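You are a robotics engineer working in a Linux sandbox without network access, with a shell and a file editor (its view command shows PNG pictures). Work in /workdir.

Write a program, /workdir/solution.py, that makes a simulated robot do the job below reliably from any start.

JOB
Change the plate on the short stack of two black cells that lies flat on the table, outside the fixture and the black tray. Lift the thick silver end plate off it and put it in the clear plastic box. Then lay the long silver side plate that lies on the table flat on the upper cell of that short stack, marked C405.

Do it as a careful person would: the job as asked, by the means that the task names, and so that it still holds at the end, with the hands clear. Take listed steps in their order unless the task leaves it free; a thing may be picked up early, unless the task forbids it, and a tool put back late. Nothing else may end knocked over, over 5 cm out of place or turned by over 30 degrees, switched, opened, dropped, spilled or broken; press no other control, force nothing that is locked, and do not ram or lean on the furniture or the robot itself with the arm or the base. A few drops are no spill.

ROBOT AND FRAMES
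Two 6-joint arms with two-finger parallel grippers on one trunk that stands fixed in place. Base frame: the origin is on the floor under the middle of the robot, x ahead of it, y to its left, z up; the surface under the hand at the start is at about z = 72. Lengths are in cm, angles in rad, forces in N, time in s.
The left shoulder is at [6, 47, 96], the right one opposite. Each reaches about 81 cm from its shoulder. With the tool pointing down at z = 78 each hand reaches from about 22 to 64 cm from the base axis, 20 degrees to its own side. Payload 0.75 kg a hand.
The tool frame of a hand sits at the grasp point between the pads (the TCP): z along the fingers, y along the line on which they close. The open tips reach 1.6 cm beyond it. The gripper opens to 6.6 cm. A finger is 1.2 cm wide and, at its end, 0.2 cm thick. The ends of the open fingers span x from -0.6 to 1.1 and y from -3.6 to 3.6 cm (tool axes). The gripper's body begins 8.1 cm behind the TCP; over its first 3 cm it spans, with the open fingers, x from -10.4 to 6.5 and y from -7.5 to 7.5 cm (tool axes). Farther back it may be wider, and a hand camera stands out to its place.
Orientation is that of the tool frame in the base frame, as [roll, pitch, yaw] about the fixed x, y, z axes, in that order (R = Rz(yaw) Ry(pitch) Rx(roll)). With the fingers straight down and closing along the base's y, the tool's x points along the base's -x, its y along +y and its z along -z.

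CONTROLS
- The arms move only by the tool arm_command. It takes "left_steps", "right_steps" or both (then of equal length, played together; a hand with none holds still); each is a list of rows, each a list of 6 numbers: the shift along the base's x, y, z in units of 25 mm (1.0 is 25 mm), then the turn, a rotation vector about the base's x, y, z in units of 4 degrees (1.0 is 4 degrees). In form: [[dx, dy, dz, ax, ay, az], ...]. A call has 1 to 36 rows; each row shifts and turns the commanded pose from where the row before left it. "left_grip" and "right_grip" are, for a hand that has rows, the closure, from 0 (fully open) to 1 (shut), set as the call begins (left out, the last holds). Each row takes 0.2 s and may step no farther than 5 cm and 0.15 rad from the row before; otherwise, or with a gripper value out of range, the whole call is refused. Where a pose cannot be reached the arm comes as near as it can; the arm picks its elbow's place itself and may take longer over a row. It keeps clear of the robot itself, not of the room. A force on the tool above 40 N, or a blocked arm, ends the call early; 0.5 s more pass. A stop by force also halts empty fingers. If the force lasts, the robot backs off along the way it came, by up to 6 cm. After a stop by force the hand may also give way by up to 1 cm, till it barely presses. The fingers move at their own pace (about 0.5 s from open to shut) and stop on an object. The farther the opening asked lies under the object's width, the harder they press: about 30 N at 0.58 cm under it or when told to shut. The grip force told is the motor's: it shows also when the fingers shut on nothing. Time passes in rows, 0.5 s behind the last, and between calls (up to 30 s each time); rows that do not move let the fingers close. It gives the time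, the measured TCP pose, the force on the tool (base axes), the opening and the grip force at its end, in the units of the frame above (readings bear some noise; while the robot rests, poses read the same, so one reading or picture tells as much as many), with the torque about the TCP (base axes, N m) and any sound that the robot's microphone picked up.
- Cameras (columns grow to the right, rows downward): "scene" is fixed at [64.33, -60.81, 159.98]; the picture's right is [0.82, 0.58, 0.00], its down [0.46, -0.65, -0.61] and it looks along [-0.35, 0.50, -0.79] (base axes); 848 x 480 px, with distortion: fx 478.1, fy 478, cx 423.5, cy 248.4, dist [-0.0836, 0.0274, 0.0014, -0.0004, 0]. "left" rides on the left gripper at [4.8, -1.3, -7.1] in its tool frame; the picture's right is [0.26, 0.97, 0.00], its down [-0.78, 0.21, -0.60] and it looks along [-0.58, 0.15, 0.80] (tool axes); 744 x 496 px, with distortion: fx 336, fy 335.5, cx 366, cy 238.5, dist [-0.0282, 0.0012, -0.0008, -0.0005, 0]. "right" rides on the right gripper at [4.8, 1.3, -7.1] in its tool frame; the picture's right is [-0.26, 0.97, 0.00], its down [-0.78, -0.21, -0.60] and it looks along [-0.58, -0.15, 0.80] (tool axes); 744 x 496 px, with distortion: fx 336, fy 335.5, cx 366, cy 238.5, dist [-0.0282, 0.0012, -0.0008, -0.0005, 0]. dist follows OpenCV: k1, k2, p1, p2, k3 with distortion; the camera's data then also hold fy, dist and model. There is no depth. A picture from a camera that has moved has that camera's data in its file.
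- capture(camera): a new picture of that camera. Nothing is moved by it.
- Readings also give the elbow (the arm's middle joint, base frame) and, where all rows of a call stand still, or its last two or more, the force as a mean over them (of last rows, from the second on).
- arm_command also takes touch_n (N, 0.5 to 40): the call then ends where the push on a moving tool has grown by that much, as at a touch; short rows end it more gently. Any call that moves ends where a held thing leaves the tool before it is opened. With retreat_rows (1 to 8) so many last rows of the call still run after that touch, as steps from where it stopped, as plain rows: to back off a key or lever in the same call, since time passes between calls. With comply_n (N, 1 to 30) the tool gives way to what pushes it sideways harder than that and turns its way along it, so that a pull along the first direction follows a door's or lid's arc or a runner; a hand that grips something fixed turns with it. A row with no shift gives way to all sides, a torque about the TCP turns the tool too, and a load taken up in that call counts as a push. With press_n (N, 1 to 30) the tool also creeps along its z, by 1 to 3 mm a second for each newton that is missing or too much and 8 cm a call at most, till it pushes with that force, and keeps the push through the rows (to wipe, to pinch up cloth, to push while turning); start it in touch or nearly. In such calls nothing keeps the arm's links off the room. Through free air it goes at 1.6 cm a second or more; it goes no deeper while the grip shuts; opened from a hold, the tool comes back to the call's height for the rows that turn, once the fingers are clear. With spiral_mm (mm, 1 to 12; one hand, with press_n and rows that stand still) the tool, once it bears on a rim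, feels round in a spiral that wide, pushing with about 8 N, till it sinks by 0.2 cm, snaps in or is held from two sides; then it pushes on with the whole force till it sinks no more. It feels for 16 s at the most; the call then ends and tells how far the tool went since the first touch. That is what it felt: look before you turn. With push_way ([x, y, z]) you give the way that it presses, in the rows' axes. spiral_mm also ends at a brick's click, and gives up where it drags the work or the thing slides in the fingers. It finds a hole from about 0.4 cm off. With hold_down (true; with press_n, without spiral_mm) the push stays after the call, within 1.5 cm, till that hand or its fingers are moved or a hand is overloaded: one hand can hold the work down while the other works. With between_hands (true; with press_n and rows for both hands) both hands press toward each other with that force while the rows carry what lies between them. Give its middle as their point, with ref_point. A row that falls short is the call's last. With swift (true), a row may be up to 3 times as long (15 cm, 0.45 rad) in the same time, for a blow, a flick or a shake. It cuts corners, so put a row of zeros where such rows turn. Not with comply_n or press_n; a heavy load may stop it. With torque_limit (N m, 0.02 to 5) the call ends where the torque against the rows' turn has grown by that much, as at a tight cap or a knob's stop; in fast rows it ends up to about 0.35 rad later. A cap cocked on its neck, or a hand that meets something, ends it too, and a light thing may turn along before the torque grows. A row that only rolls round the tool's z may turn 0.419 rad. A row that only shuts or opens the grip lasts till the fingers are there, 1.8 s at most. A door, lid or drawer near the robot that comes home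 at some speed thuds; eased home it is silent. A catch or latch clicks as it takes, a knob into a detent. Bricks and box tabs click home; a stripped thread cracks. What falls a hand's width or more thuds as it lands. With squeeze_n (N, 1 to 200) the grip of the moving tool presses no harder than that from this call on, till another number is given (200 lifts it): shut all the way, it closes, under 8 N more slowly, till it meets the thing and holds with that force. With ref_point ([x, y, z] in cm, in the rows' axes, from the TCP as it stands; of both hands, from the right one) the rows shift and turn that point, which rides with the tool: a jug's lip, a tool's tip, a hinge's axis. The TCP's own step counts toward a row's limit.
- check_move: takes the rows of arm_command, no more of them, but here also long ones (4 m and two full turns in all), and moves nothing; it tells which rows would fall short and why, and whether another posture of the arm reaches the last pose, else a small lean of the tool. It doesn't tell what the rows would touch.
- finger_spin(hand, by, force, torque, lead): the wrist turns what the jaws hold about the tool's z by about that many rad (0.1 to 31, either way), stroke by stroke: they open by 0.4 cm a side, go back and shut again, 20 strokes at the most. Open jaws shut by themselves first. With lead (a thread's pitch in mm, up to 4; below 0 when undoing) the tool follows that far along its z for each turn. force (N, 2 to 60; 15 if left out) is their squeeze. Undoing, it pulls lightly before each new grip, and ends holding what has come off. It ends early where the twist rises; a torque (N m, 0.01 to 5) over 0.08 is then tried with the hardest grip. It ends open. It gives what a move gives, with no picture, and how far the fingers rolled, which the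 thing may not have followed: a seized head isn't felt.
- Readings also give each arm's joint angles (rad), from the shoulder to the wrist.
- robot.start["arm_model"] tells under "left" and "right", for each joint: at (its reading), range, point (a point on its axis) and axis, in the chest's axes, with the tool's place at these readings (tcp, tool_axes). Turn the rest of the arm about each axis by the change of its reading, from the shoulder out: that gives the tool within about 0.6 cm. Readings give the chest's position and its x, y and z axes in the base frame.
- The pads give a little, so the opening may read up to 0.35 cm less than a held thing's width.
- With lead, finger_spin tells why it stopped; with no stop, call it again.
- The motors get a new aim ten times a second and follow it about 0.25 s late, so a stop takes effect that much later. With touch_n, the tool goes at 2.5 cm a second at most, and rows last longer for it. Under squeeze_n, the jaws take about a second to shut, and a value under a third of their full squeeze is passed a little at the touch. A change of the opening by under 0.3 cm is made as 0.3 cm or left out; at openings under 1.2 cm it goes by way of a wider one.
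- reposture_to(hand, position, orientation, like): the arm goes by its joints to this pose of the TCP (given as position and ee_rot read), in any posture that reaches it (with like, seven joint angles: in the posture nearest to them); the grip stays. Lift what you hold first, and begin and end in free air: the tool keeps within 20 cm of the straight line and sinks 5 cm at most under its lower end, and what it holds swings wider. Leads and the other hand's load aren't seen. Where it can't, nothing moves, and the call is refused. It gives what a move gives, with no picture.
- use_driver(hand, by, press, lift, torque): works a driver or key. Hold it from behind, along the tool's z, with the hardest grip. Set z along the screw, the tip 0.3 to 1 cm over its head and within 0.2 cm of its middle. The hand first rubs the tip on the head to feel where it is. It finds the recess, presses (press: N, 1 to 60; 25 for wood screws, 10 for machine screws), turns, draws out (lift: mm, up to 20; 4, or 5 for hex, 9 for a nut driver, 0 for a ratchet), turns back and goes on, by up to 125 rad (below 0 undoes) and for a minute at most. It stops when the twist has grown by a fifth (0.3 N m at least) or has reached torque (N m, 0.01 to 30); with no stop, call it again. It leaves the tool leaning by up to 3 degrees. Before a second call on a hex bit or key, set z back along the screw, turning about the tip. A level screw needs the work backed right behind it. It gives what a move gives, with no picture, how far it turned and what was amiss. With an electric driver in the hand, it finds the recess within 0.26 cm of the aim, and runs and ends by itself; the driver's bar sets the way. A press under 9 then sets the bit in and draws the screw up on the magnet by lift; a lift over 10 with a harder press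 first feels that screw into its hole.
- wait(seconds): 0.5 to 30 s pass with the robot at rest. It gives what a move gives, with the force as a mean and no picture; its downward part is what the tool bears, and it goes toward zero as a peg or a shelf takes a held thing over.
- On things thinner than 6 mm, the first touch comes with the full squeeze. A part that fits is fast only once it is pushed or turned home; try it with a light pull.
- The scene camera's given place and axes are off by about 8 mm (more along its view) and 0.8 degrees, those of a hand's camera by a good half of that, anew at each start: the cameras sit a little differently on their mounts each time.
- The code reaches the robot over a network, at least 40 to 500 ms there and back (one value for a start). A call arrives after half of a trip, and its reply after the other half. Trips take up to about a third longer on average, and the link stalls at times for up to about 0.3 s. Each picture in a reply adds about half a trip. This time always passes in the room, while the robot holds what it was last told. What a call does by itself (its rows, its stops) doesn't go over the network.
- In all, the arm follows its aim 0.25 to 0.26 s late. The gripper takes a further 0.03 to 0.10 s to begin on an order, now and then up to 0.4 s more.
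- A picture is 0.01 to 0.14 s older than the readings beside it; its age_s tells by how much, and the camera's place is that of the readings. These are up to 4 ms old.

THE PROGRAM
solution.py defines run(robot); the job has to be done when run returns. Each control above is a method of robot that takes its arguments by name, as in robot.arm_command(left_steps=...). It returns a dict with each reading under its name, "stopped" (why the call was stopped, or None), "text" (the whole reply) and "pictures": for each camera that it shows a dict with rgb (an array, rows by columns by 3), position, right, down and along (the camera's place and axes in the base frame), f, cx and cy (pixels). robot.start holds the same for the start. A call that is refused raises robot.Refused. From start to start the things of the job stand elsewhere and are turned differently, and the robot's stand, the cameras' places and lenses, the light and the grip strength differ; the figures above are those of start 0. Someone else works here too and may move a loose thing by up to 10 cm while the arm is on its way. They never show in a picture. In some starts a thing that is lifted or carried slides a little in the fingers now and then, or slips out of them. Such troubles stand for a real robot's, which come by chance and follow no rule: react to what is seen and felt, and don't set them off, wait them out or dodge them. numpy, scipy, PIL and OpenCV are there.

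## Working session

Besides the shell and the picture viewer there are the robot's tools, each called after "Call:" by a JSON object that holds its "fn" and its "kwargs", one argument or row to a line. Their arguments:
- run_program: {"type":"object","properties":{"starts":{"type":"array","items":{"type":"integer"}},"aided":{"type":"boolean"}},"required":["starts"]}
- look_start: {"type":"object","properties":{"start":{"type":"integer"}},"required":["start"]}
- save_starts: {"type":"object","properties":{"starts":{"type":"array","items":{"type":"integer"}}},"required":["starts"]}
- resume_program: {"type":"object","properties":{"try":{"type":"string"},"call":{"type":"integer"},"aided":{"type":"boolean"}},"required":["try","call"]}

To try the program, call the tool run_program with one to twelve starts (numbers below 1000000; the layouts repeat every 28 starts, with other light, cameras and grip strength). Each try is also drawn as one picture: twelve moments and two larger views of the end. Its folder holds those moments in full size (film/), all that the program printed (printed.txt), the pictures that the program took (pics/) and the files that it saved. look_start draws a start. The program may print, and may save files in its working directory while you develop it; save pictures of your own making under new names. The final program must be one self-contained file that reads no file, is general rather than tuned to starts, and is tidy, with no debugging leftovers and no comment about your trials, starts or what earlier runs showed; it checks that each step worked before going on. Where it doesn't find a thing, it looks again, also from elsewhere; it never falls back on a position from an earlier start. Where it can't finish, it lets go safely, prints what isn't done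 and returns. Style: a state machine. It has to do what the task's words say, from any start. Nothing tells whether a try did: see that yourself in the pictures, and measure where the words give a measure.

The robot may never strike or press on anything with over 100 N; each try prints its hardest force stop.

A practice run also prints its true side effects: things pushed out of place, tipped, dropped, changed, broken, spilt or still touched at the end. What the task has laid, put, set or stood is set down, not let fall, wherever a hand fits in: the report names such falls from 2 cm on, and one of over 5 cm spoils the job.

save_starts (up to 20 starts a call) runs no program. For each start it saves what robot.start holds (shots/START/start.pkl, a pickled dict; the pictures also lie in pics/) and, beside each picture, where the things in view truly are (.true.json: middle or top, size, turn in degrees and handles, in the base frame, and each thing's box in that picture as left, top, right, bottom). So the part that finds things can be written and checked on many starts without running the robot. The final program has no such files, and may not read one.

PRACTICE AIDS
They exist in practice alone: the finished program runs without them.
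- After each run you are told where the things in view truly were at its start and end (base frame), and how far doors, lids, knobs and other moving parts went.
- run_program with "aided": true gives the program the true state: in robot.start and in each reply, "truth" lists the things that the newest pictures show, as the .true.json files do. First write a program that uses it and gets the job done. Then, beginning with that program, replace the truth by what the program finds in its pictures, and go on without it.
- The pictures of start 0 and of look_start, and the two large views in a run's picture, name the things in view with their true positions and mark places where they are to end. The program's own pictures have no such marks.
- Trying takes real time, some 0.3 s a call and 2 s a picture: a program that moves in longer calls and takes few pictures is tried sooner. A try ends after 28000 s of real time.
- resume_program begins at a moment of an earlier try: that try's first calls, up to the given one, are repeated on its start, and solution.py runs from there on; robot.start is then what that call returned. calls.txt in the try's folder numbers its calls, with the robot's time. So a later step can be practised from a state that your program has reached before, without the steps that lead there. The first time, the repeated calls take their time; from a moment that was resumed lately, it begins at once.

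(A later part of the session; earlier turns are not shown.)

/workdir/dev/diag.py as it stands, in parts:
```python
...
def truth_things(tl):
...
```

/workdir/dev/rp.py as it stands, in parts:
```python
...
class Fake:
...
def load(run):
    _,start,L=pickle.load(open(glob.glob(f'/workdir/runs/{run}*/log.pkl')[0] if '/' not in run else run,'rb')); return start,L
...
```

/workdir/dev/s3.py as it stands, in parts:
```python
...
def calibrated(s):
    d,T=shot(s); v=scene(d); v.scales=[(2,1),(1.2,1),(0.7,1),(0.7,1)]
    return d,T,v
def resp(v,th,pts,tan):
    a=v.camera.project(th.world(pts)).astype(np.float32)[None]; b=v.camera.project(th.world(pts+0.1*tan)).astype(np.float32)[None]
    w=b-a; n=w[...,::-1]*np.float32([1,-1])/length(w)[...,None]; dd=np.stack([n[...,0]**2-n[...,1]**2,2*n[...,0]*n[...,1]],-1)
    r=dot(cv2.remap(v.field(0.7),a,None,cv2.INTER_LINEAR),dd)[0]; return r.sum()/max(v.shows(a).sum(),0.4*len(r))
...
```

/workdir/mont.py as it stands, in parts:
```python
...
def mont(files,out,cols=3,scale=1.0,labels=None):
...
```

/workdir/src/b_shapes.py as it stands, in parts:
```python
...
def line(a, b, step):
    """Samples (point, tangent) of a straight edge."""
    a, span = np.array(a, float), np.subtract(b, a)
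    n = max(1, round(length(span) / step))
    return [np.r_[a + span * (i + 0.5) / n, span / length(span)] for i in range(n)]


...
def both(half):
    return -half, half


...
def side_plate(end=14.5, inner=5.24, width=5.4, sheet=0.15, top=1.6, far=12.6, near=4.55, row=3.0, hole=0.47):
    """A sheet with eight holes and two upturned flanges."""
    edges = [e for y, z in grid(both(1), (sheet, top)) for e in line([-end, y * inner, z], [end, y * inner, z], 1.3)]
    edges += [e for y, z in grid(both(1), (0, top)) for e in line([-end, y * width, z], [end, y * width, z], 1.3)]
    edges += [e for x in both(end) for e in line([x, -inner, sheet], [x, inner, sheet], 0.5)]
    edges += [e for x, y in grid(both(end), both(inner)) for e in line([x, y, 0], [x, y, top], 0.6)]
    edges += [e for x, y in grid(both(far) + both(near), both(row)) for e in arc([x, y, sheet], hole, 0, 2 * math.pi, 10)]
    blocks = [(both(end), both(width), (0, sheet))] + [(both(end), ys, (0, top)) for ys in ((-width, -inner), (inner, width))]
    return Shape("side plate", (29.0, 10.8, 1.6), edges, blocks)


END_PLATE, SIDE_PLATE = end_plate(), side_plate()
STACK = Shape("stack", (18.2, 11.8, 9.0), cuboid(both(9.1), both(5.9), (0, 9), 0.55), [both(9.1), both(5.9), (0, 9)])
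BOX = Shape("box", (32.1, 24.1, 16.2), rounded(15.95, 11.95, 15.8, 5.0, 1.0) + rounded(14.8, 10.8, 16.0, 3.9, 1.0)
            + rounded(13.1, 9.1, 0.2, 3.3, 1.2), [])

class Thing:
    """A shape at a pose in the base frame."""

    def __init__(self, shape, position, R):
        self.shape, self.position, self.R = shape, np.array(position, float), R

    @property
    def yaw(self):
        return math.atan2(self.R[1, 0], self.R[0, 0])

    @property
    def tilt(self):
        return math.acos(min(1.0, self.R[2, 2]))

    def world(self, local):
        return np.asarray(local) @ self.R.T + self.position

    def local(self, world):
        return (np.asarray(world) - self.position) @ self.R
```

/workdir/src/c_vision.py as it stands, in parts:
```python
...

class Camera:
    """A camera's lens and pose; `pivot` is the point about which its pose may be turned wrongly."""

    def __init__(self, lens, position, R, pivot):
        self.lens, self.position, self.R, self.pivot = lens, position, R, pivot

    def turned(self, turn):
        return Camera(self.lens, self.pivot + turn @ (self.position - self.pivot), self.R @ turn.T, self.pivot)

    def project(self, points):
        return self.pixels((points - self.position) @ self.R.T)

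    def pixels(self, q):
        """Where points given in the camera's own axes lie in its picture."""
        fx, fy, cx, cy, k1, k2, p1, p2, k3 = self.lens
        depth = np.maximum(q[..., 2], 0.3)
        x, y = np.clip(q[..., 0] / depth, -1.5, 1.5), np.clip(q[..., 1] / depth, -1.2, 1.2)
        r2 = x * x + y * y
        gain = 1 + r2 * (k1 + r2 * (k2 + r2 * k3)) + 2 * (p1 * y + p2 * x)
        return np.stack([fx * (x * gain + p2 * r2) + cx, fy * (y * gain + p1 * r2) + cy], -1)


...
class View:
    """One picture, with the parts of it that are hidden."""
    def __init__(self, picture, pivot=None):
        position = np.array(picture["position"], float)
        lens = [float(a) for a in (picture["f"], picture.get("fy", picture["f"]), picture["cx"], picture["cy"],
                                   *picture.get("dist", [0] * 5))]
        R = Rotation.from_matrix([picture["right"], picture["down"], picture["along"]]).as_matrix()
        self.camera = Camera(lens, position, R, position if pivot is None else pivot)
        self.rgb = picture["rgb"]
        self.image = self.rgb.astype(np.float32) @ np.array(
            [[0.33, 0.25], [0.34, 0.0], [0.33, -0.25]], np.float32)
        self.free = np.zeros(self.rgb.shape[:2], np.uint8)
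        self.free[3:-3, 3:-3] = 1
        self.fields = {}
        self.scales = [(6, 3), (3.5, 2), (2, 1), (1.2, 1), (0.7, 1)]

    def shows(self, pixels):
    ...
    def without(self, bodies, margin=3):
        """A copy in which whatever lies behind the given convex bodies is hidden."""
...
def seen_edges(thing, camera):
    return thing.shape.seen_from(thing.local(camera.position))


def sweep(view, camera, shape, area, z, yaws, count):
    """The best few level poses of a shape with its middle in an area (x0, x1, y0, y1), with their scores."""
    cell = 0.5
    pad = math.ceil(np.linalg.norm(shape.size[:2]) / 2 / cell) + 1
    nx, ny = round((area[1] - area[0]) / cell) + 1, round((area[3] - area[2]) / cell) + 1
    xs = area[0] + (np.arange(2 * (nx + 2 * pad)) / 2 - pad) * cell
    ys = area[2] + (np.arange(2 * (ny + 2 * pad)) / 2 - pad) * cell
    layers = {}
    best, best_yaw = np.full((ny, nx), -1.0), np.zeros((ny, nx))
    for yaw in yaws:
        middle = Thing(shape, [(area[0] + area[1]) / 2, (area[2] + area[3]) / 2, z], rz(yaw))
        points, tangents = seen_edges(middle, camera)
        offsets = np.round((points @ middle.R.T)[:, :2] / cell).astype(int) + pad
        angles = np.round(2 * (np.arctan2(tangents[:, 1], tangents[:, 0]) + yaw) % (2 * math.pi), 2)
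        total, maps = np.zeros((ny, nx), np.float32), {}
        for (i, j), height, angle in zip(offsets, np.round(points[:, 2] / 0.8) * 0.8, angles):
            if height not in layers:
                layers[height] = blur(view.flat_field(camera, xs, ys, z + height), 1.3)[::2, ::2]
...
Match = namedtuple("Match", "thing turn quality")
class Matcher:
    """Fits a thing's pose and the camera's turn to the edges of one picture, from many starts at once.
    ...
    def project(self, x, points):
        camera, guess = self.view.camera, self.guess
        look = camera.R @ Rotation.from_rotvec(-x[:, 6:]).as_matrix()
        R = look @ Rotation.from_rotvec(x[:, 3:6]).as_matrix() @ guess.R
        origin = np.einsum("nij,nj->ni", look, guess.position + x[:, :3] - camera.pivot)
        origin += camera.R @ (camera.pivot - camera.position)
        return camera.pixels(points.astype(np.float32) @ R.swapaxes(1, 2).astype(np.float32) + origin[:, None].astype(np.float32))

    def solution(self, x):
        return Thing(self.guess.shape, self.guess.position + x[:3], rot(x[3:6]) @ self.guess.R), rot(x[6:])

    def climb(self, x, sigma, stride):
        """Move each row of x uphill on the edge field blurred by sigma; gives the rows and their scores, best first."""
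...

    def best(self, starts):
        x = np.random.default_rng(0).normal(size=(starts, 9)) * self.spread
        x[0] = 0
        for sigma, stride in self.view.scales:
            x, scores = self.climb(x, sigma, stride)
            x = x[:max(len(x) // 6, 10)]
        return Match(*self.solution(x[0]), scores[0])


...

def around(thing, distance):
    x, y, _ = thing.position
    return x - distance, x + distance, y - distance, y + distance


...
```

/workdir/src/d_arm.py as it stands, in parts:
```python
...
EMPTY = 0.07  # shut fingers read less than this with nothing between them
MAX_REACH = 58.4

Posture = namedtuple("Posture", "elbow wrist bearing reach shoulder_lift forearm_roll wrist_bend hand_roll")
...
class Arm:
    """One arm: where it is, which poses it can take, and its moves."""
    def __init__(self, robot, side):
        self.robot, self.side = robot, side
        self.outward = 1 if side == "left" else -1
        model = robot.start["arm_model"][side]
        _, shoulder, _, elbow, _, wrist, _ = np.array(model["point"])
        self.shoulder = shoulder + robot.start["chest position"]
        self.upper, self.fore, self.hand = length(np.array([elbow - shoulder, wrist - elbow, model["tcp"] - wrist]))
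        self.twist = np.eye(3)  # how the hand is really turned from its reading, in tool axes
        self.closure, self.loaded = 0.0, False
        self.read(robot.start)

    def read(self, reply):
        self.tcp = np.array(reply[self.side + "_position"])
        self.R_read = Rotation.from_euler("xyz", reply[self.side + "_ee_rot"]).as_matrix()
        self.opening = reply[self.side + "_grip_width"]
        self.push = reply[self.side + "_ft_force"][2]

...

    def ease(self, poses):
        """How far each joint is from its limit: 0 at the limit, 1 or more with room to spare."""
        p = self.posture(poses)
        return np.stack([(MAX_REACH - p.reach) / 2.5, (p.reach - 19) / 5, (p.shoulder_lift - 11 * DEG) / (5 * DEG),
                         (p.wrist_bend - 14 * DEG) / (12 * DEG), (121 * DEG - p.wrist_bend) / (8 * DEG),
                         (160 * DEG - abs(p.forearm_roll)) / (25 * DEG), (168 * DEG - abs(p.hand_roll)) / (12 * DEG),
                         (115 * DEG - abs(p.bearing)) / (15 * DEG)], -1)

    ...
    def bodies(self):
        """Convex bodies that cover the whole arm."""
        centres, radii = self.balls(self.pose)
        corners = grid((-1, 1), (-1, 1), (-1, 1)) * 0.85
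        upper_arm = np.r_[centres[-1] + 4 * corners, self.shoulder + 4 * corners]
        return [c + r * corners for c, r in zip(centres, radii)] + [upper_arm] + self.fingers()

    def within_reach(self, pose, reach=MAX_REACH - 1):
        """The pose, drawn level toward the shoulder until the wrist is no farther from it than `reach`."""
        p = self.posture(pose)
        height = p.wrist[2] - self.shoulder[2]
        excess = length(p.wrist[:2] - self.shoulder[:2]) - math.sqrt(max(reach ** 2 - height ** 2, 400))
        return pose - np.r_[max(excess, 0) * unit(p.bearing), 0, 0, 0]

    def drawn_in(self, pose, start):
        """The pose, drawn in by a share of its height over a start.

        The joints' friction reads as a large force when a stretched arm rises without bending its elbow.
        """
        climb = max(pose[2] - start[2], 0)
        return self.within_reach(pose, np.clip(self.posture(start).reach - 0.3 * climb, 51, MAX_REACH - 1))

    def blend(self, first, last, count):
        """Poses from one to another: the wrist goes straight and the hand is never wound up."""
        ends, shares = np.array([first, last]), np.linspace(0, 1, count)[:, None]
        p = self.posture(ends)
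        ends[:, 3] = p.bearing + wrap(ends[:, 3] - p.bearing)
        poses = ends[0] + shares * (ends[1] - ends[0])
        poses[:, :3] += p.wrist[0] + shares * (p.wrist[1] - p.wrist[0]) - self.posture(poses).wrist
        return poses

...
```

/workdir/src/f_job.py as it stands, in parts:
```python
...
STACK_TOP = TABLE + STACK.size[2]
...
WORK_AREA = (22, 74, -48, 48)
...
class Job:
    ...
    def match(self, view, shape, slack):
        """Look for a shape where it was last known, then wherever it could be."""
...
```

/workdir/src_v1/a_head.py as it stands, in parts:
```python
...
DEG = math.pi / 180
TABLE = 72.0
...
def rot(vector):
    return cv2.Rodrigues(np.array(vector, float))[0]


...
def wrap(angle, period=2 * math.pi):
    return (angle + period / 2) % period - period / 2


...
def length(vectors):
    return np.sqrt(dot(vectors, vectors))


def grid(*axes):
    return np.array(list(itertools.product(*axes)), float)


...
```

```bash
cd /workdir; sed -i 's/rounded(15.95, 11.95, 15.8, 5.0, 1.0) + rounded(14.8, 10.8, 16.0, 3.9, 1.0)/rounded(15.97, 11.97, 15.7, 5.0, 1.0) + rounded(14.78, 10.78, 16.1, 3.9, 1.0)/; s/rounded(13.1, 9.1, 0.2, 3.3, 1.2)/rounded(13.2, 9.2, 0.5, 3.4, 1.2)/' src/b_shapes.py
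cat > dev/s4.py <<'EOF'
exec(open('/workdir/dev/s3.py').read().split("D=[]")[0])
def groups(sh):
    P,Tn=sh.points,sh.tangents; ay=abs(P[:,1]); al=abs(Tn[:,0])>0.99
    return dict(in_lo=al&(abs(ay-5.24)<.03)&(P[:,2]<1),in_hi=al&(abs(ay-5.24)<.03)&(P[:,2]>1),out_lo=al&(ay>5.3)&(P[:,2]<1),out_hi=al&(ay>5.3)&(P[:,2]>1),
      end=(abs(P[:,0])>14.4)&(abs(Tn[:,1])>.99),post=abs(Tn[:,2])>.99,hole=(ay<4)&(abs(P[:,0])<14))
G=groups(SIDE_PLATE); print({k:int(g.sum()) for k,g in G.items()})
for s in range(40):
    d,T,v=calibrated(s); e=Matcher(v,T[END_PLATE],np.array([1.5,1.5,1.2,0,0,1*DEG,0,0,0])).best(6000)
    v=v.without([e.thing.world(END_PLATE.corners)],1)
    g=Thing(SIDE_PLATE,T[SIDE_PLATE].position+e.thing.position-T[END_PLATE].position,T[SIDE_PLATE].R)
    v.scales=[(1.2,1),(0.7,1),(0.7,1)]
    m=Matcher(v,g,np.array([.7,.7,.8,0,0,0.7*DEG,0,0,0])).best(6000)
    P,Tn=seen_edges(m.thing,v.camera); seen=np.array([(abs(P-p).sum(1)<1e-6).any() for p in SIDE_PLATE.points])
    print(s,'q%.2f'%m.quality,(m.thing.position-g.position).round(1),' '.join(f'{k} {resp(v,m.thing,SIDE_PLATE.points[a&seen],SIDE_PLATE.tangents[a&seen]):.2f}' for k,a in G.items() if (a&seen).any()))
EOF
python3 dev/s4.py
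```

```text
{'in_lo': 44, 'in_hi': 44, 'out_lo': 44, 'out_hi': 44, 'end': 42, 'post': 12, 'hole': 80}
0 q0.55 [ 0.1  0.2 -0. ] in_lo 0.88 in_hi 0.58 out_lo 0.21 out_hi 0.59 end 0.79 post 0.25 hole 0.43
1 q0.65 [0.1 0.1 0.4] in_lo 0.81 in_hi 0.68 out_lo 0.68 out_hi 0.67 end 0.82 post 0.01 hole 0.55
2 q0.61 [-0.2 -0.1  0.2] in_lo 0.65 in_hi 0.63 out_lo 0.07 out_hi 0.70 end 0.85 post 0.28 hole 0.60
3 q0.44 [-0.1 -0.5  1.1] in_lo 0.33 in_hi 0.65 out_lo 0.29 out_hi 0.72 end 0.43 post 0.64 hole 0.22
4 q0.52 [-0.4  0.   0.1] in_lo 0.65 in_hi 0.74 out_lo 0.39 out_hi 0.73 end 0.40 post 0.51 hole 0.36
5 q0.63 [-0.1 -0.1  0.1] in_lo 0.62 in_hi 0.62 out_lo 0.41 out_hi 0.74 end 0.83 post 0.20 hole 0.58
6 q0.55 [-0.2 -0.2  0.6] in_lo 0.84 in_hi 0.59 out_lo 0.09 out_hi 0.73 end 0.84 post 0.01 hole 0.40
7 q0.48 [-0.2  0.9 -1.6] in_lo 0.93 in_hi 0.54 out_lo 0.39 out_hi 0.51 end 0.51 post 0.10 hole 0.36
8 q0.60 [ 0.   0.2 -0.1] in_lo 0.89 in_hi 0.64 out_lo 0.40 out_hi 0.62 end 0.80 post -0.13 hole 0.54
9 q0.62 [-0.1 -0.5 -0.5] in_lo 0.81 in_hi 0.61 out_lo 0.16 out_hi 0.65 end 0.86 post -0.02 hole 0.62
10 q0.68 [ 0.2 -0.4 -0.4] in_lo 0.75 in_hi 0.82 out_lo 0.92 out_hi 0.87 end 0.86 post -0.31 hole 0.45
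11 q0.59 [ 0.1 -0.5  0.1] in_lo 0.51 in_hi 0.73 out_lo 0.37 out_hi 0.80 end 0.75 post 0.15 hole 0.45
12 q0.50 [ 0.8 -0.2  0.4] in_lo 0.43 in_hi 0.64 out_lo 0.49 out_hi 0.70 end 0.48 post 0.23 hole 0.39
13 q0.28 [-0.7  0.7  2.7] in_lo 0.35 in_hi 0.34 out_hi 0.37 end 0.61 post -0.09 hole 0.02
14 q0.61 [-0.1 -0.8 -0.6] in_lo 0.69 in_hi 0.79 out_lo 0.28 out_hi 0.73 end 0.68 post 0.28 hole 0.50
15 q0.73 [-0.1  0.1  0.9] in_lo 0.75 in_hi 0.88 out_lo 0.86 out_hi 0.87 end 0.90 post 0.07 hole 0.54
16 q0.69 [-0.5  0.1 -0.4] in_lo 0.87 in_hi 0.79 out_lo 0.82 out_hi 0.73 end 0.81 post 0.40 hole 0.53
17 q0.64 [ 0.1 -0.   0.9] in_lo 0.48 in_hi 0.71 out_lo 0.90 out_hi 0.82 end 0.87 post -0.14 hole 0.45
18 q0.60 [ 0.3 -0.2 -0.2] in_lo 0.80 in_hi 0.53 out_lo 0.27 out_hi 0.75 end 0.86 post 0.10 hole 0.50
19 q0.62 [0.1 0.1 0.3] in_lo 0.59 in_hi 0.63 out_lo 0.17 out_hi 0.69 end 0.86 post 0.04 hole 0.61
20 q0.73 [0.  0.3 1.4] in_lo 0.84 in_hi 0.85 out_lo 0.88 out_hi 0.83 end 0.85 post 0.06 hole 0.55
21 q0.57 [-0.4 -0.8 -0.8] in_lo 0.60 in_hi 0.57 out_lo 0.11 out_hi 0.75 end 0.62 post -0.14 hole 0.59
22 q0.44 [-0.4 -0.2  0.7] in_lo 0.45 in_hi 0.77 out_lo 0.53 out_hi 0.78 end 0.28 post 0.46 hole 0.20
23 q0.68 [-0.1 -0.2  0.4] in_lo 0.75 in_hi 0.69 out_lo 0.84 out_hi 0.75 end 0.72 post 0.31 hole 0.61
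24 q0.61 [0.2 0.1 1. ] in_lo 0.84 in_hi 0.60 out_lo 0.36 out_hi 0.60 end 0.81 post -0.12 hole 0.59
25 q0.70 [0.5 0.1 0.3] in_lo 0.72 in_hi 0.78 out_hi 0.86 end 0.89 post 0.22 hole 0.50
26 q0.69 [-0.3 -0.2  0. ] in_lo 0.68 in_hi 0.65 out_lo 0.88 out_hi 0.75 end 0.89 post 0.12 hole 0.60
27 q0.65 [-0.2  0.4  0.6] in_lo 0.79 in_hi 0.81 out_lo 0.84 out_hi 0.74 end 0.77 post 0.17 hole 0.46
28 q0.59 [ 0.2  0.1 -0.2] in_lo 0.74 in_hi 0.70 out_lo 0.24 out_hi 0.63 end 0.60 post 0.27 hole 0.45
29 q0.61 [-0.3 -2.6 -2. ] in_lo 0.64 in_hi 0.69 out_lo 0.39 out_hi 0.73 end 0.83 post 0.07 hole 0.50
30 q0.52 [ 0.3 -0.1  0.5] in_lo 0.84 in_hi 0.71 out_lo 0.12 out_hi 0.70 end 0.59 post 0.13 hole 0.31
31 q0.61 [0.2 0.2 1. ] in_lo 0.74 in_hi 0.56 out_lo 0.57 out_hi 0.64 end 0.81 post -0.20 hole 0.58
32 q0.66 [0.3 0.3 0.6] in_lo 0.57 in_hi 0.78 out_lo 0.16 out_hi 0.78 end 0.90 post 0.19 hole 0.58
33 q0.53 [-0.2  0.3 -0.4] in_lo 0.89 in_hi 0.52 out_lo 0.15 out_hi 0.58 end 0.85 post 0.15 hole 0.39
34 q0.66 [ 0.3 -0.4 -0.8] in_lo 0.62 in_hi 0.66 out_lo 0.72 out_hi 0.71 end 0.86 post 0.20 hole 0.57
35 q0.59 [-0.3 -0.1  1.1] in_lo 0.62 in_hi 0.46 out_lo 0.32 out_hi 0.59 end 0.86 post -0.16 hole 0.55
36 q0.51 [-0.5  0.6 -0.8] in_lo 0.81 in_hi 0.72 out_lo 0.60 out_hi 0.68 end 0.60 post 0.17 hole 0.19
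37 q0.57 [-0.2  0.2 -0.4] in_lo 0.85 in_hi 0.72 out_lo 0.23 out_hi 0.71 end 0.79 post 0.15 hole 0.36
38 q0.72 [-0.2  0.   1. ] in_lo 0.70 in_hi 0.78 out_lo 0.91 out_hi 0.83 end 0.89 post 0.08 hole 0.59
39 q0.63 [ 0.  -0.1  0.3] in_lo 0.85 in_hi 0.62 out_lo 0.16 out_hi 0.73 end 0.88 post 0.25 hole 0.56
```

```bash
cd /workdir; python3 dev/h1.py side_plate 008_start11 011_start0 009_start11 010_start11
```

```text
008_start11 16 l appr [-48.   1.] q0.56 tip [-0.6  0.9  0.2] tw [ 1.6  0.9 -6.7] | q0.56 tip [-0.6  0.9  0.2] tw [ 1.6  0.9 -6.7] 0.6s
008_start11 18 l appr [-48.   0.] q0.58 tip [-0.6  0.8  0.3] tw [ 1.4  1.  -6.7] | q0.58 tip [-0.6  0.8  0.3] tw [ 1.5  1.  -6.7] 0.6s
008_start11 20 l appr [-48.   1.] q0.59 tip [-0.6  0.9  0.2] tw [ 1.8  1.  -6.7] | q0.58 tip [-0.6  0.9  0.2] tw [ 1.8  1.  -6.7] 0.6s
008_start11 22 l appr [-48.   1.] q0.59 tip [-0.6  1.   0.2] tw [ 2.   1.  -6.7] | q0.55 tip [-0.6  0.8  0.3] tw [ 1.6  1.2 -6.9] 0.6s
008_start11 24 l appr [-48.   0.] q0.59 tip [-0.6  0.9  0.2] tw [ 1.6  1.  -6.7] | q0.59 tip [-0.6  0.8  0.2] tw [ 1.4  1.2 -6.9] 0.6s
008_start11 26 l appr [-49.  -0.] q0.58 tip [-0.6  0.9  0.3] tw [ 1.9  1.  -6.7] | q0.58 tip [-0.6  0.9  0.3] tw [ 1.9  1.  -6.7] 0.6s
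011_start0 7 l appr [-92.   1.] q0.58 tip [-0.4 -0.6  0.1] tw [-0.3 -2.1  0.1] | q0.58 tip [-0.4 -0.6  0.1] tw [-0.3 -2.1  0.1] 0.6s
011_start0 9 l gras [-91.  45.] q0.56 tip [0.3 0.7 0.4] tw [-2.3  1.1  0.3] | q0.57 tip [0.4 0.7 0.4] tw [-1.8  1.  -0.1] 0.6s
011_start0 11 r appr [87. 20.] q0.55 tip [ 0.4  0.7 -0.1] tw [ 1.2  0.3 -0.5] | q0.55 tip [ 0.4  0.7 -0.1] tw [ 1.2  0.3 -0.5] 0.5s
011_start0 13 r gras [87. 45.] q0.46 tip [0.3 0.1 0.1] tw [ 1.3  0.3 -0.5] | q0.50 tip [0.3 0.3 0. ] tw [ 1.5  0.5 -0.8] 0.6sTraceback (most recent call last):
  File "/workdir/dev/h1.py", line 12, in <module>
    for p in hand_pics(sys.argv[2:],sys.argv[1].replace('_',' ')):
             ~~~~~~~~~^^^^^^^^^^^^^^^^^^^^^^^^^^^^^^^^^^^^^^^^^^^
  File "/workdir/dev/h1.py", line 4, in hand_pics
    for p in pics(run):
             ~~~~^^^^^
  File "<string>", line 11, in pics
  File "<string>", line 9, in load
IndexError: list index out of range
```

```bash
cd /workdir; python3 dev/h1.py side_plate 008_start11 011_start0 >/dev/null
```

```text
(no output)
```

View /workdir/view/h0.png

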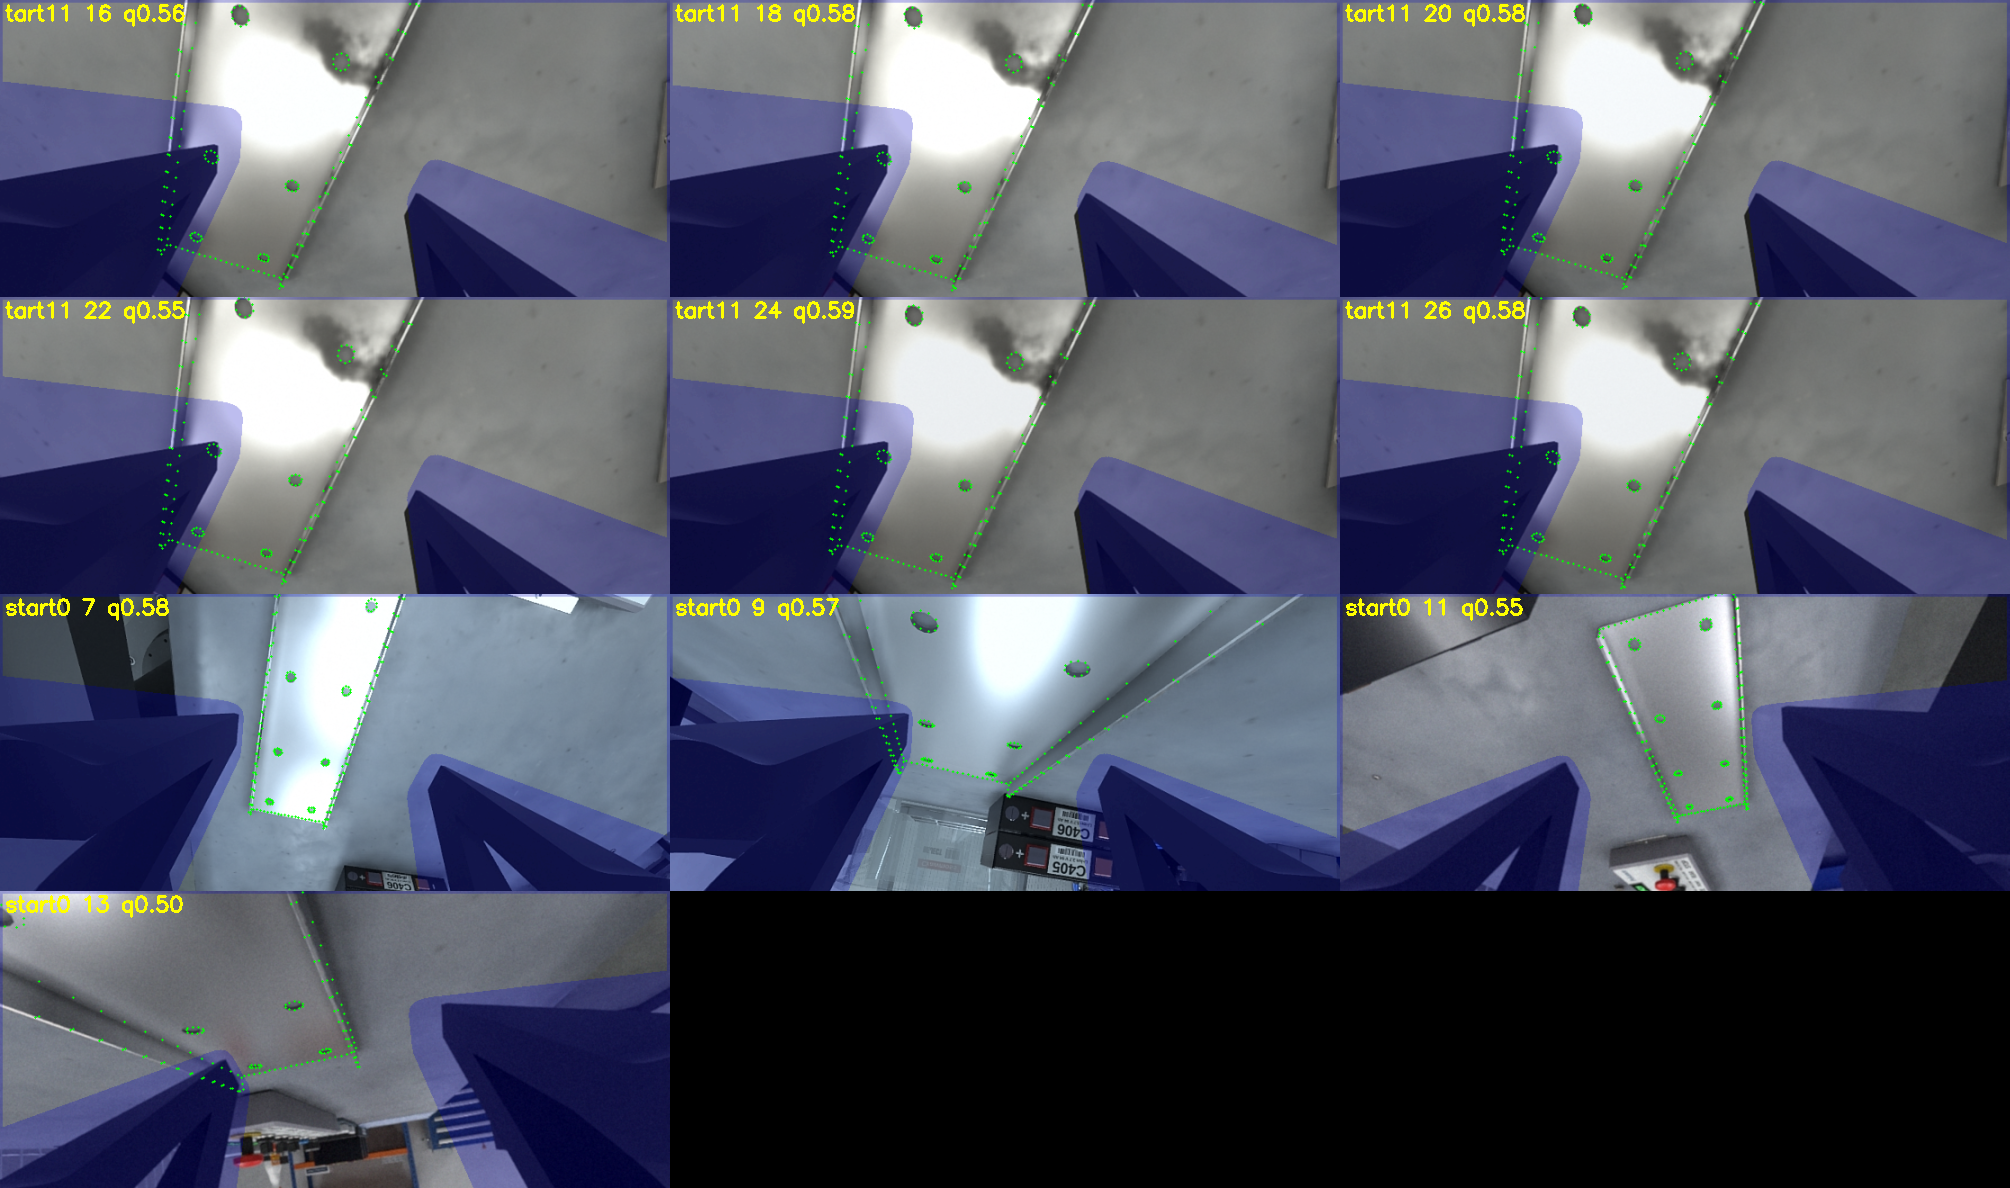

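```bash
cd /workdir; cp -r src src_v2; python3 - <<'EOF'
import re
def sub(path,a,b):
    s=open(path).read(); assert s.count(a)==1,(path,a,s.count(a)); open(path,'w').write(s.replace(a,b))
B='src/b_shapes.py'; C='src/c_vision.py'; D='src/d_arm.py'; E='src/e_plan.py'
sub(B,"    edges += [e for x, y in grid(both(end), both(inner)) for e in line([x, y, 0], [x, y, top], 0.6)]\n","")
s=open(C).read()
s=s[:s.index("    def best(self, starts):")]+'''    def best(self, starts, tilt=(0, 0, 0)):
        """Thin out random starts from coarse to fine, then once more round the winner."""
        random = np.random.default_rng(0)
        x = np.r_[np.zeros(6), tilt][None]
        for scales, count, share in ((self.view.scales, starts, 1.0), (FINE_SCALES, starts // 3, 0.4)):
            x = np.r_[x[:1], x[0] + random.normal(size=(count, 9)) * self.spread * share]
            for sigma, stride in scales:
                x, scores = self.climb(x, sigma, stride)
                x = x[:max(len(x) // 6, 10)]
        return Match(*self.solution(x[0]), scores[0])


def search(view, shape, regions, spread):
    """The best match of a shape that lies level in one of the regions (area, height), turned any way."""
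    tilts = grid((-1, 0, 1), (-1, 0, 1), [0]) * spread[6:] if spread[6] else np.zeros((1, 3))
    found = [(score, thing, tilt) for tilt in tilts for area, z in regions
             for score, thing in sweep(view, view.camera.turned(rot(tilt)), shape, area, z, 1 if spread[6] else 5)]
    found.sort(key=lambda guess: -guess[0])
    matches = [Matcher(view, thing, spread).best(400, tilt) for _, thing, tilt in found[:6]]
    return max(matches, key=lambda match: match.quality)


'''+s[s.index("def around("):]
s=s.replace("def sweep(view, camera, shape, area, z, yaws, count):","def sweep(view, camera, shape, area, z, count):").replace("for yaw in yaws:","for yaw in np.arange(0, 180, 3) * DEG:")
s=s.replace("        self.scales = [(6, 3), (3.5, 2), (2, 1), (1.2, 1), (0.7, 1)]\n","        self.scales = [(2, 2)] + FINE_SCALES if pivot is None else [(6, 3), (3.5, 2), (2, 1)] + FINE_SCALES\n")
s=s.replace("class Camera:",'''FINE_SCALES = [(1.2, 1), (0.7, 1)]  # blur in pixels, and the stride through a shape's edge samples
DOUBT = 0.004  # how strongly a fit is drawn to its guess


class Camera:''',1).replace("vision\n\n\nFINE","vision\n\nFINE")
open(C,'w').write(s)

sub(D,"MAX_REACH = 58.4\n","MAX_REACH = 56.8  # of the wrist from the shoulder; beyond it the joints' friction reads as a collision\n")
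sub(D,"        self.twist = np.eye(3)  # how the hand is really turned from its reading, in tool axes\n",
"        self.shift, self.twist = np.zeros(3), np.eye(3)  # how the hand really stands from its reading\n")
sub(D,'self.tcp = np.array(reply[self.side + "_position"])','self.tcp = self.shift + reply[self.side + "_position"]')
sub(D,'''    @property
    def R(self):''','''    def correct(self, tcp, R):
        """Take this for the tool's true pose, and carry the difference over to later readings."""
        change = tcp - self.tcp
        self.tcp, self.shift, self.shoulder = tcp, self.shift + change, self.shoulder + change
        self.twist = self.R_read.T @ R

    @property
    def R(self):''')
sub(D,"    def ease(self, poses):","    def ease(self, poses, reach):")
sub(D,"(MAX_REACH - p.reach) / 2.5","(reach - p.reach) / 3")
sub(D,"def within_reach(self, pose, reach=MAX_REACH - 1):","def within_reach(self, pose, reach):")
s=open(D).read(); s=s[:s.index("    def drawn_in(")]+s[s.index("    def blend("):]; open(D,'w').write(s)
EOF
cat > dev/s1.py <<'EOF'
exec(open('/workdir/dev/rp.py').read())
def shot(s):
    d=pickle.load(open(f'/workdir/shots/{s}/start.pkl','rb')); tl=json.load(open(f'/workdir/shots/{s}/pics/000_scene.true.json'))
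    if isinstance(tl,dict): tl=tl.get('things',tl)
    return d,truth_things(tl)
def scene(d):
    arms=[Arm(Fake(d),s) for s in('left','right')]
    return View(d['pictures']['scene']).without([b for a in arms for b in a.bodies()],4)
if __name__=='__main__':
  for s in map(int,sys.argv[1:] or range(40)):
    d,T=shot(s); v=scene(d); out=f'{s:2d}'; F={}; t0=time.time()
    for sh in(END_PLATE,STACK,BOX,SIDE_PLATE):
        reg=[(around(F[END_PLATE],12),TABLE)] if sh is STACK else [(WORK_AREA,z) for z in([TABLE,STACK_TOP] if sh is END_PLATE else [TABLE])]
        m=search(v.without([t.world(t.shape.corners) for t in F.values() if t.shape is not BOX],1),sh,reg,np.array([1,1,1,0,0,2*DEG,0,0,0]))
        ray=m.thing.position-v.camera.position; tr=T[sh]; p=m.thing.position+ray*(tr.position[2]-m.thing.position[2])/ray[2]; F[sh]=m.thing
        if sh is END_PLATE: e0=p-tr.position
        dy=wrap(m.thing.yaw-tr.yaw,math.pi)/DEG; ok=length((p-tr.position)[:2])<4.2 and abs(dy)<4
        out+=f' | {sh.name[:4]} q{m.quality:.2f} dz{m.thing.position[2]-tr.position[2]:4.1f} {(p-tr.position-e0*(sh is not END_PLATE))[:2].round(1)} {dy:.0f}{"" if ok else " BAD"}'.ljust(40)
    print(out,'%.1f'%(time.time()-t0),flush=True)
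EOF
python3 dev/s1.py
```

```text
 0 | end  q0.58 dz-0.3 [ 0.7 -1.6] 0       | stac q0.49 dz-1.4 [3.3 2.3] -89 BAD   | box q0.59 dz 0.6 [0.  0.1] -0         | side q0.56 dz-0.1 [0.1 0.2] -0        1.8
 1 | end  q0.46 dz-0.3 [ 0.4 -0.1] -0      | stac q0.52 dz-0.5 [0.2 0.1] -1        | box q0.56 dz 0.3 [-0.1 -0.1] -1       | side q0.67 dz 0.0 [0.2 0.1] 0         1.9
 2 | end  q0.55 dz-0.8 [ 1.6 -0.3] 1       | stac q0.47 dz-2.5 [3.5 2.7] -89 BAD   | box q0.42 dz 0.1 [ 0.3 -1. ] -1       | side q0.62 dz-0.5 [-0.2 -0.5] 1       1.8
 3 | end  q0.42 dz-0.3 [ 0.7 -1.5] -0      | stac q0.50 dz 0.2 [0.  0.3] -0        | box q0.59 dz 0.4 [-0.1 -0. ] 0        | side q0.43 dz 1.1 [0.1 0.5] 1         1.8
 4 | end  q0.53 dz-0.1 [-1.5  1.1] -1      | stac q0.63 dz-0.6 [-0.2  0. ] 0       | box q0.57 dz 0.7 [-0.7 -0. ] -0       | side q0.52 dz 0.2 [-0.4  0.1] -0      1.7
 5 | end  q0.58 dz-0.6 [-0.3 -0.5] -0      | stac q0.50 dz-0.1 [0.1 4.5] -0        | box q0.52 dz 1.8 [0.2 0.2] 0          | side q0.64 dz-0.2 [-0.1 -0.2] 1       1.8
 6 | end  q0.58 dz 0.1 [-1.8  0.4] 1       | stac q0.51 dz-1.4 [3.4 1.2] -89 BAD   | box q0.59 dz 1.6 [ 0.2 -0.2] 0        | side q0.57 dz 0.9 [-0.5  0.3] 0       1.7
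 7 | end  q0.48 dz-1.6 [ 0.6 -1.3] 0       | stac q0.36 dz-1.8 [ 3.2 -0.7] 89 BAD  | box q0.59 dz-0.8 [0.2 0.7] -0         | side q0.50 dz-2.9 [ 0.5 -0.6] 0       1.8
 8 | end  q0.52 dz-3.1 [ 0.3 -0.5] -0      | stac q0.46 dz-0.9 [-9.8 -4.7] -1 BAD  | box q0.69 dz-1.1 [0.1 0.4] -0         | side q0.63 dz-1.9 [ 0.1 -0.4] -0      1.7
 9 | end  q0.60 dz 1.0 [-2.1 -1.3] -0      | stac q0.53 dz-0.6 [ 3.3 -2.1] -89 BAD | box q0.43 dz 0.6 [ 0.1 -0.3] 0        | side q0.64 dz 0.7 [-0.2  0.2] 1       1.7
10 | end  q0.47 dz 0.3 [-0.7 -2.7] -0      | stac q0.46 dz 3.0 [-2.9 -3.8] 89 BAD  | box q0.55 dz 0.9 [-0.   0.1] -0       | side q0.72 dz-0.0 [ 0.2 -0.2] -1      1.6
11 | end  q0.56 dz 0.0 [ 0.1 -0.2] 0       | stac q0.55 dz-0.5 [ 0.3 -0.4] 0       | box q0.43 dz 0.1 [ 0.2 -0.6] 1        | side q0.61 dz 0.3 [-0.  -0.5] 1       1.8
12 | end  q0.60 dz 0.3 [0.6 1.4] -1        | stac q0.60 dz-0.3 [0.3 0.1] -1        | box q0.59 dz 2.6 [-0.5 -0. ] -0       | side q0.51 dz 0.7 [0.5 0.1] -1        1.9
13 | end  q0.39 dz 1.0 [-0.1  0.1] 0       | stac q0.45 dz 1.7 [ -9.4 -11.5] 0 BAD | box q0.55 dz 1.4 [-0.2 -0.3] -0       | side q0.31 dz-2.2 [-19.7 -60.1] 89 BAD 1.8
14 | end  q0.56 dz 0.6 [-0.1  0.8] -0      | stac q0.49 dz-0.1 [-3.2 -3.4] -90 BAD | box q0.35 dz-0.5 [ 19.1 -18.2] 90 BAD | side q0.62 dz-0.0 [-0.1 -0.1] 1       1.8
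15 | end  q0.38 dz-0.3 [-2.1 -1.3] 0       | stac q0.62 dz-0.7 [-0.1  0.1] 0       | box q0.63 dz 1.5 [ 0.2 -0.1] 0        | side q0.68 dz 0.5 [-0.2  0.2] 1       1.9
16 | end  q0.50 dz 0.2 [0.9 0.8] 1         | stac q0.51 dz 0.5 [ 0.3 -0. ] 1       | box q0.64 dz 1.3 [ 0.2 -0.4] 1        | side q0.71 dz-0.5 [-0.6 -0. ] 1       2.0
17 | end  q0.45 dz 2.0 [1.3 0.4] 0         | stac q0.51 dz 4.2 [-3.1 -3.6] -90 BAD | box q0.66 dz 2.2 [-0.2 -0.2] -0       | side q0.67 dz 2.8 [0.2 0.5] -0        1.8
18 | end  q0.51 dz-0.2 [1.3 0.3] 0         | stac q0.64 dz 0.1 [ 0.2 -0.1] -0      | box q0.48 dz 0.6 [-0.4  0.5] -0       | side q0.61 dz-0.0 [0.3 0.1] 0         1.9
19 | end  q0.56 dz 0.5 [0.9 0.4] -0        | stac q0.44 dz-2.8 [3.8 1.8] 89 BAD    | box q0.45 dz 2.0 [ 0.1 -0.1] 1        | side q0.64 dz 0.8 [0.1 0.2] 1         1.9
20 | end  q0.57 dz 1.2 [0.2 0.9] 0         | stac q0.58 dz 2.2 [0.1 0.1] 0         | box q0.60 dz 3.0 [ 0.  -0.4] 1        | side q0.71 dz 2.6 [-0.3  0.7] 1       1.9
21 | end  q0.55 dz-0.4 [ 1.  -0.8] 1       | stac q0.45 dz-1.8 [-3.3  3. ] -89 BAD | box q0.39 dz 0.4 [ 0.3 -0. ] 1        | side q0.59 dz-1.0 [-0.2 -0.5] 1       1.8
22 | end  q0.42 dz-1.4 [-0.6 -0.3] 0       | stac q0.35 dz-1.6 [-2.7 11.7] 86 BAD  | box q0.59 dz-1.0 [0.6 0.6] -0         | side q0.30 dz 0.4 [-23.8 -46.3] -3 BAD 1.9
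23 | end  q0.55 dz 0.5 [-2.  -0.5] -0      | stac q0.39 dz 0.2 [3.2 3.4] 90 BAD    | box q0.53 dz 3.3 [-0.1 -0.5] 1        | side q0.70 dz 1.1 [-0.4 -0.1] 0       1.8
24 | end  q0.48 dz-0.3 [0.9 0.3] -0        | stac q0.62 dz-0.3 [ 0. -0.] 0         | box q0.69 dz 0.8 [-0.2 -0. ] -1       | side q0.63 dz 0.8 [0.2 0.4] -1        1.9
25 | end  q0.53 dz-0.2 [-0.5  0.2] -1      | stac q0.40 dz 0.9 [3.2 3.5] -90 BAD   | box q0.55 dz 0.9 [-0.1  0.2] -1       | side q0.71 dz 0.1 [0.4 0. ] -1        1.8
26 | end  q0.56 dz-1.4 [-0.3 -0.3] 0       | stac q0.40 dz-2.3 [3.2 2.9] -89 BAD   | box q0.51 dz 0.4 [ 0.4 -0. ] 1        | side q0.71 dz-1.1 [-0.2 -0.6] 1       1.8
27 | end  q0.49 dz-1.7 [-0.2  1.1] 0       | stac q0.50 dz-0.6 [0.1 0.1] -0        | box q0.58 dz-0.4 [0.1 0.2] 0          | side q0.66 dz-0.9 [ 0.1 -0.1] 1       1.7
28 | end  q0.41 dz-0.9 [ 1.4 -1.1] -0      | stac q0.64 dz-0.8 [ 0.1 -0.1] -0      | box q0.78 dz-0.3 [-0.1  0.3] -0       | side q0.33 dz 0.3 [ 28.5 -51.2] -0 BAD 1.7
29 | end  q0.42 dz-1.4 [-0.2 -0.6] -0      | stac q0.40 dz 0.5 [3.1 3.5] -89 BAD   | box q0.54 dz 0.6 [0.7 0.4] 0          | side q0.63 dz-1.0 [ 0.1 -0.7] 1       1.6
30 | end  q0.52 dz 0.9 [1.3 0.8] 0         | stac q0.41 dz-2.8 [ 3.5 -1.3] -89 BAD | box q0.55 dz 1.6 [-0.  -0.2] -0       | side q0.54 dz 1.1 [0.1 0.4] -0        1.9
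31 | end  q0.57 dz-1.2 [-1.7  0.2] -0      | stac q0.53 dz 0.3 [0.  0.2] 1         | box q0.51 dz 1.3 [ 0. -0.] 0          | side q0.64 dz 0.8 [-0.   0.4] -1      1.8
32 | end  q0.56 dz-1.4 [0.9 1.4] -1        | stac q0.51 dz-1.8 [0.1 5.7] -0 BAD    | box q0.42 dz-0.0 [0.2 0.4] 0          | side q0.64 dz-0.8 [ 0.2 -0.4] -0      1.9
33 | end  q0.56 dz-1.3 [-0.6 -1.3] 0       | stac q0.62 dz-1.0 [0.1 0.2] 1         | box q0.57 dz 0.9 [0.3 0.3] -0         | side q0.54 dz-1.4 [ 0.1 -0.2] -1      1.8
34 | end  q0.53 dz 1.1 [-0.3 -1.8] 0       | stac q0.49 dz 0.3 [-2.3 -2.7] -83 BAD | box q0.44 dz 2.1 [-0.5 -0.2] 0        | side q0.68 dz 0.4 [0.1 0.4] -0        1.8
35 | end  q0.53 dz-1.1 [-0.9  0.4] 0       | stac q0.48 dz-0.7 [-0.1 -0. ] 0       | box q0.72 dz 0.8 [-0.1  0.2] 0        | side q0.33 dz 0.2 [ 25.  -44.4] -40 BAD 1.7
36 | end  q0.39 dz-1.3 [-0.9 -2.1] 1       | stac q0.38 dz-1.5 [ -6.1 -10.2] 89 BAD | box q0.53 dz-0.3 [0.5 0.5] -0         | side q0.52 dz-2.2 [-0.2 -1. ] 1       1.9
37 | end  q0.60 dz-0.6 [0.4 0.7] 0         | stac q0.56 dz-0.4 [0.1 0.1] 1         | box q0.64 dz 0.3 [0.3 0. ] 0          | side q0.58 dz-0.8 [ 0.  -0.3] 1       1.8
38 | end  q0.55 dz 0.2 [ 2.1 -0.7] 0       | stac q0.60 dz 0.7 [0.1 0.1] 0         | box q0.54 dz 1.9 [-0.1 -0.1] -0       | side q0.72 dz 1.1 [-0.1  0.2] -0      1.9
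39 | end  q0.53 dz-1.1 [-0.5  1. ] 0       | stac q0.40 dz 1.3 [3.1 3.6] -90 BAD   | box q0.48 dz 0.5 [0.2 0.1] 0          | side q0.64 dz-0.9 [ 0.1 -0.5] 0       1.8
```

```bash
cd /workdir; cat > dev/s2.py <<'EOF'
exec(open('/workdir/dev/s1.py').read().split("if __name__")[0])
ims=[];lab=[]
for s in range(40):
    d,T=shot(s); v=scene(d); u=v.camera.project(T[STACK].world([0,0,5])).astype(int); w=80
    im=cv2.copyMakeBorder(v.rgb[...,::-1].copy(),w,w,w,w,0)
    ims.append(im[u[1]:u[1]+2*w,u[0]:u[0]+2*w]); lab.append(s)
mont(ims,'view/a.png',8,1.4,lab)
EOF
python3 dev/s2.py
```

```text
(no output)
```

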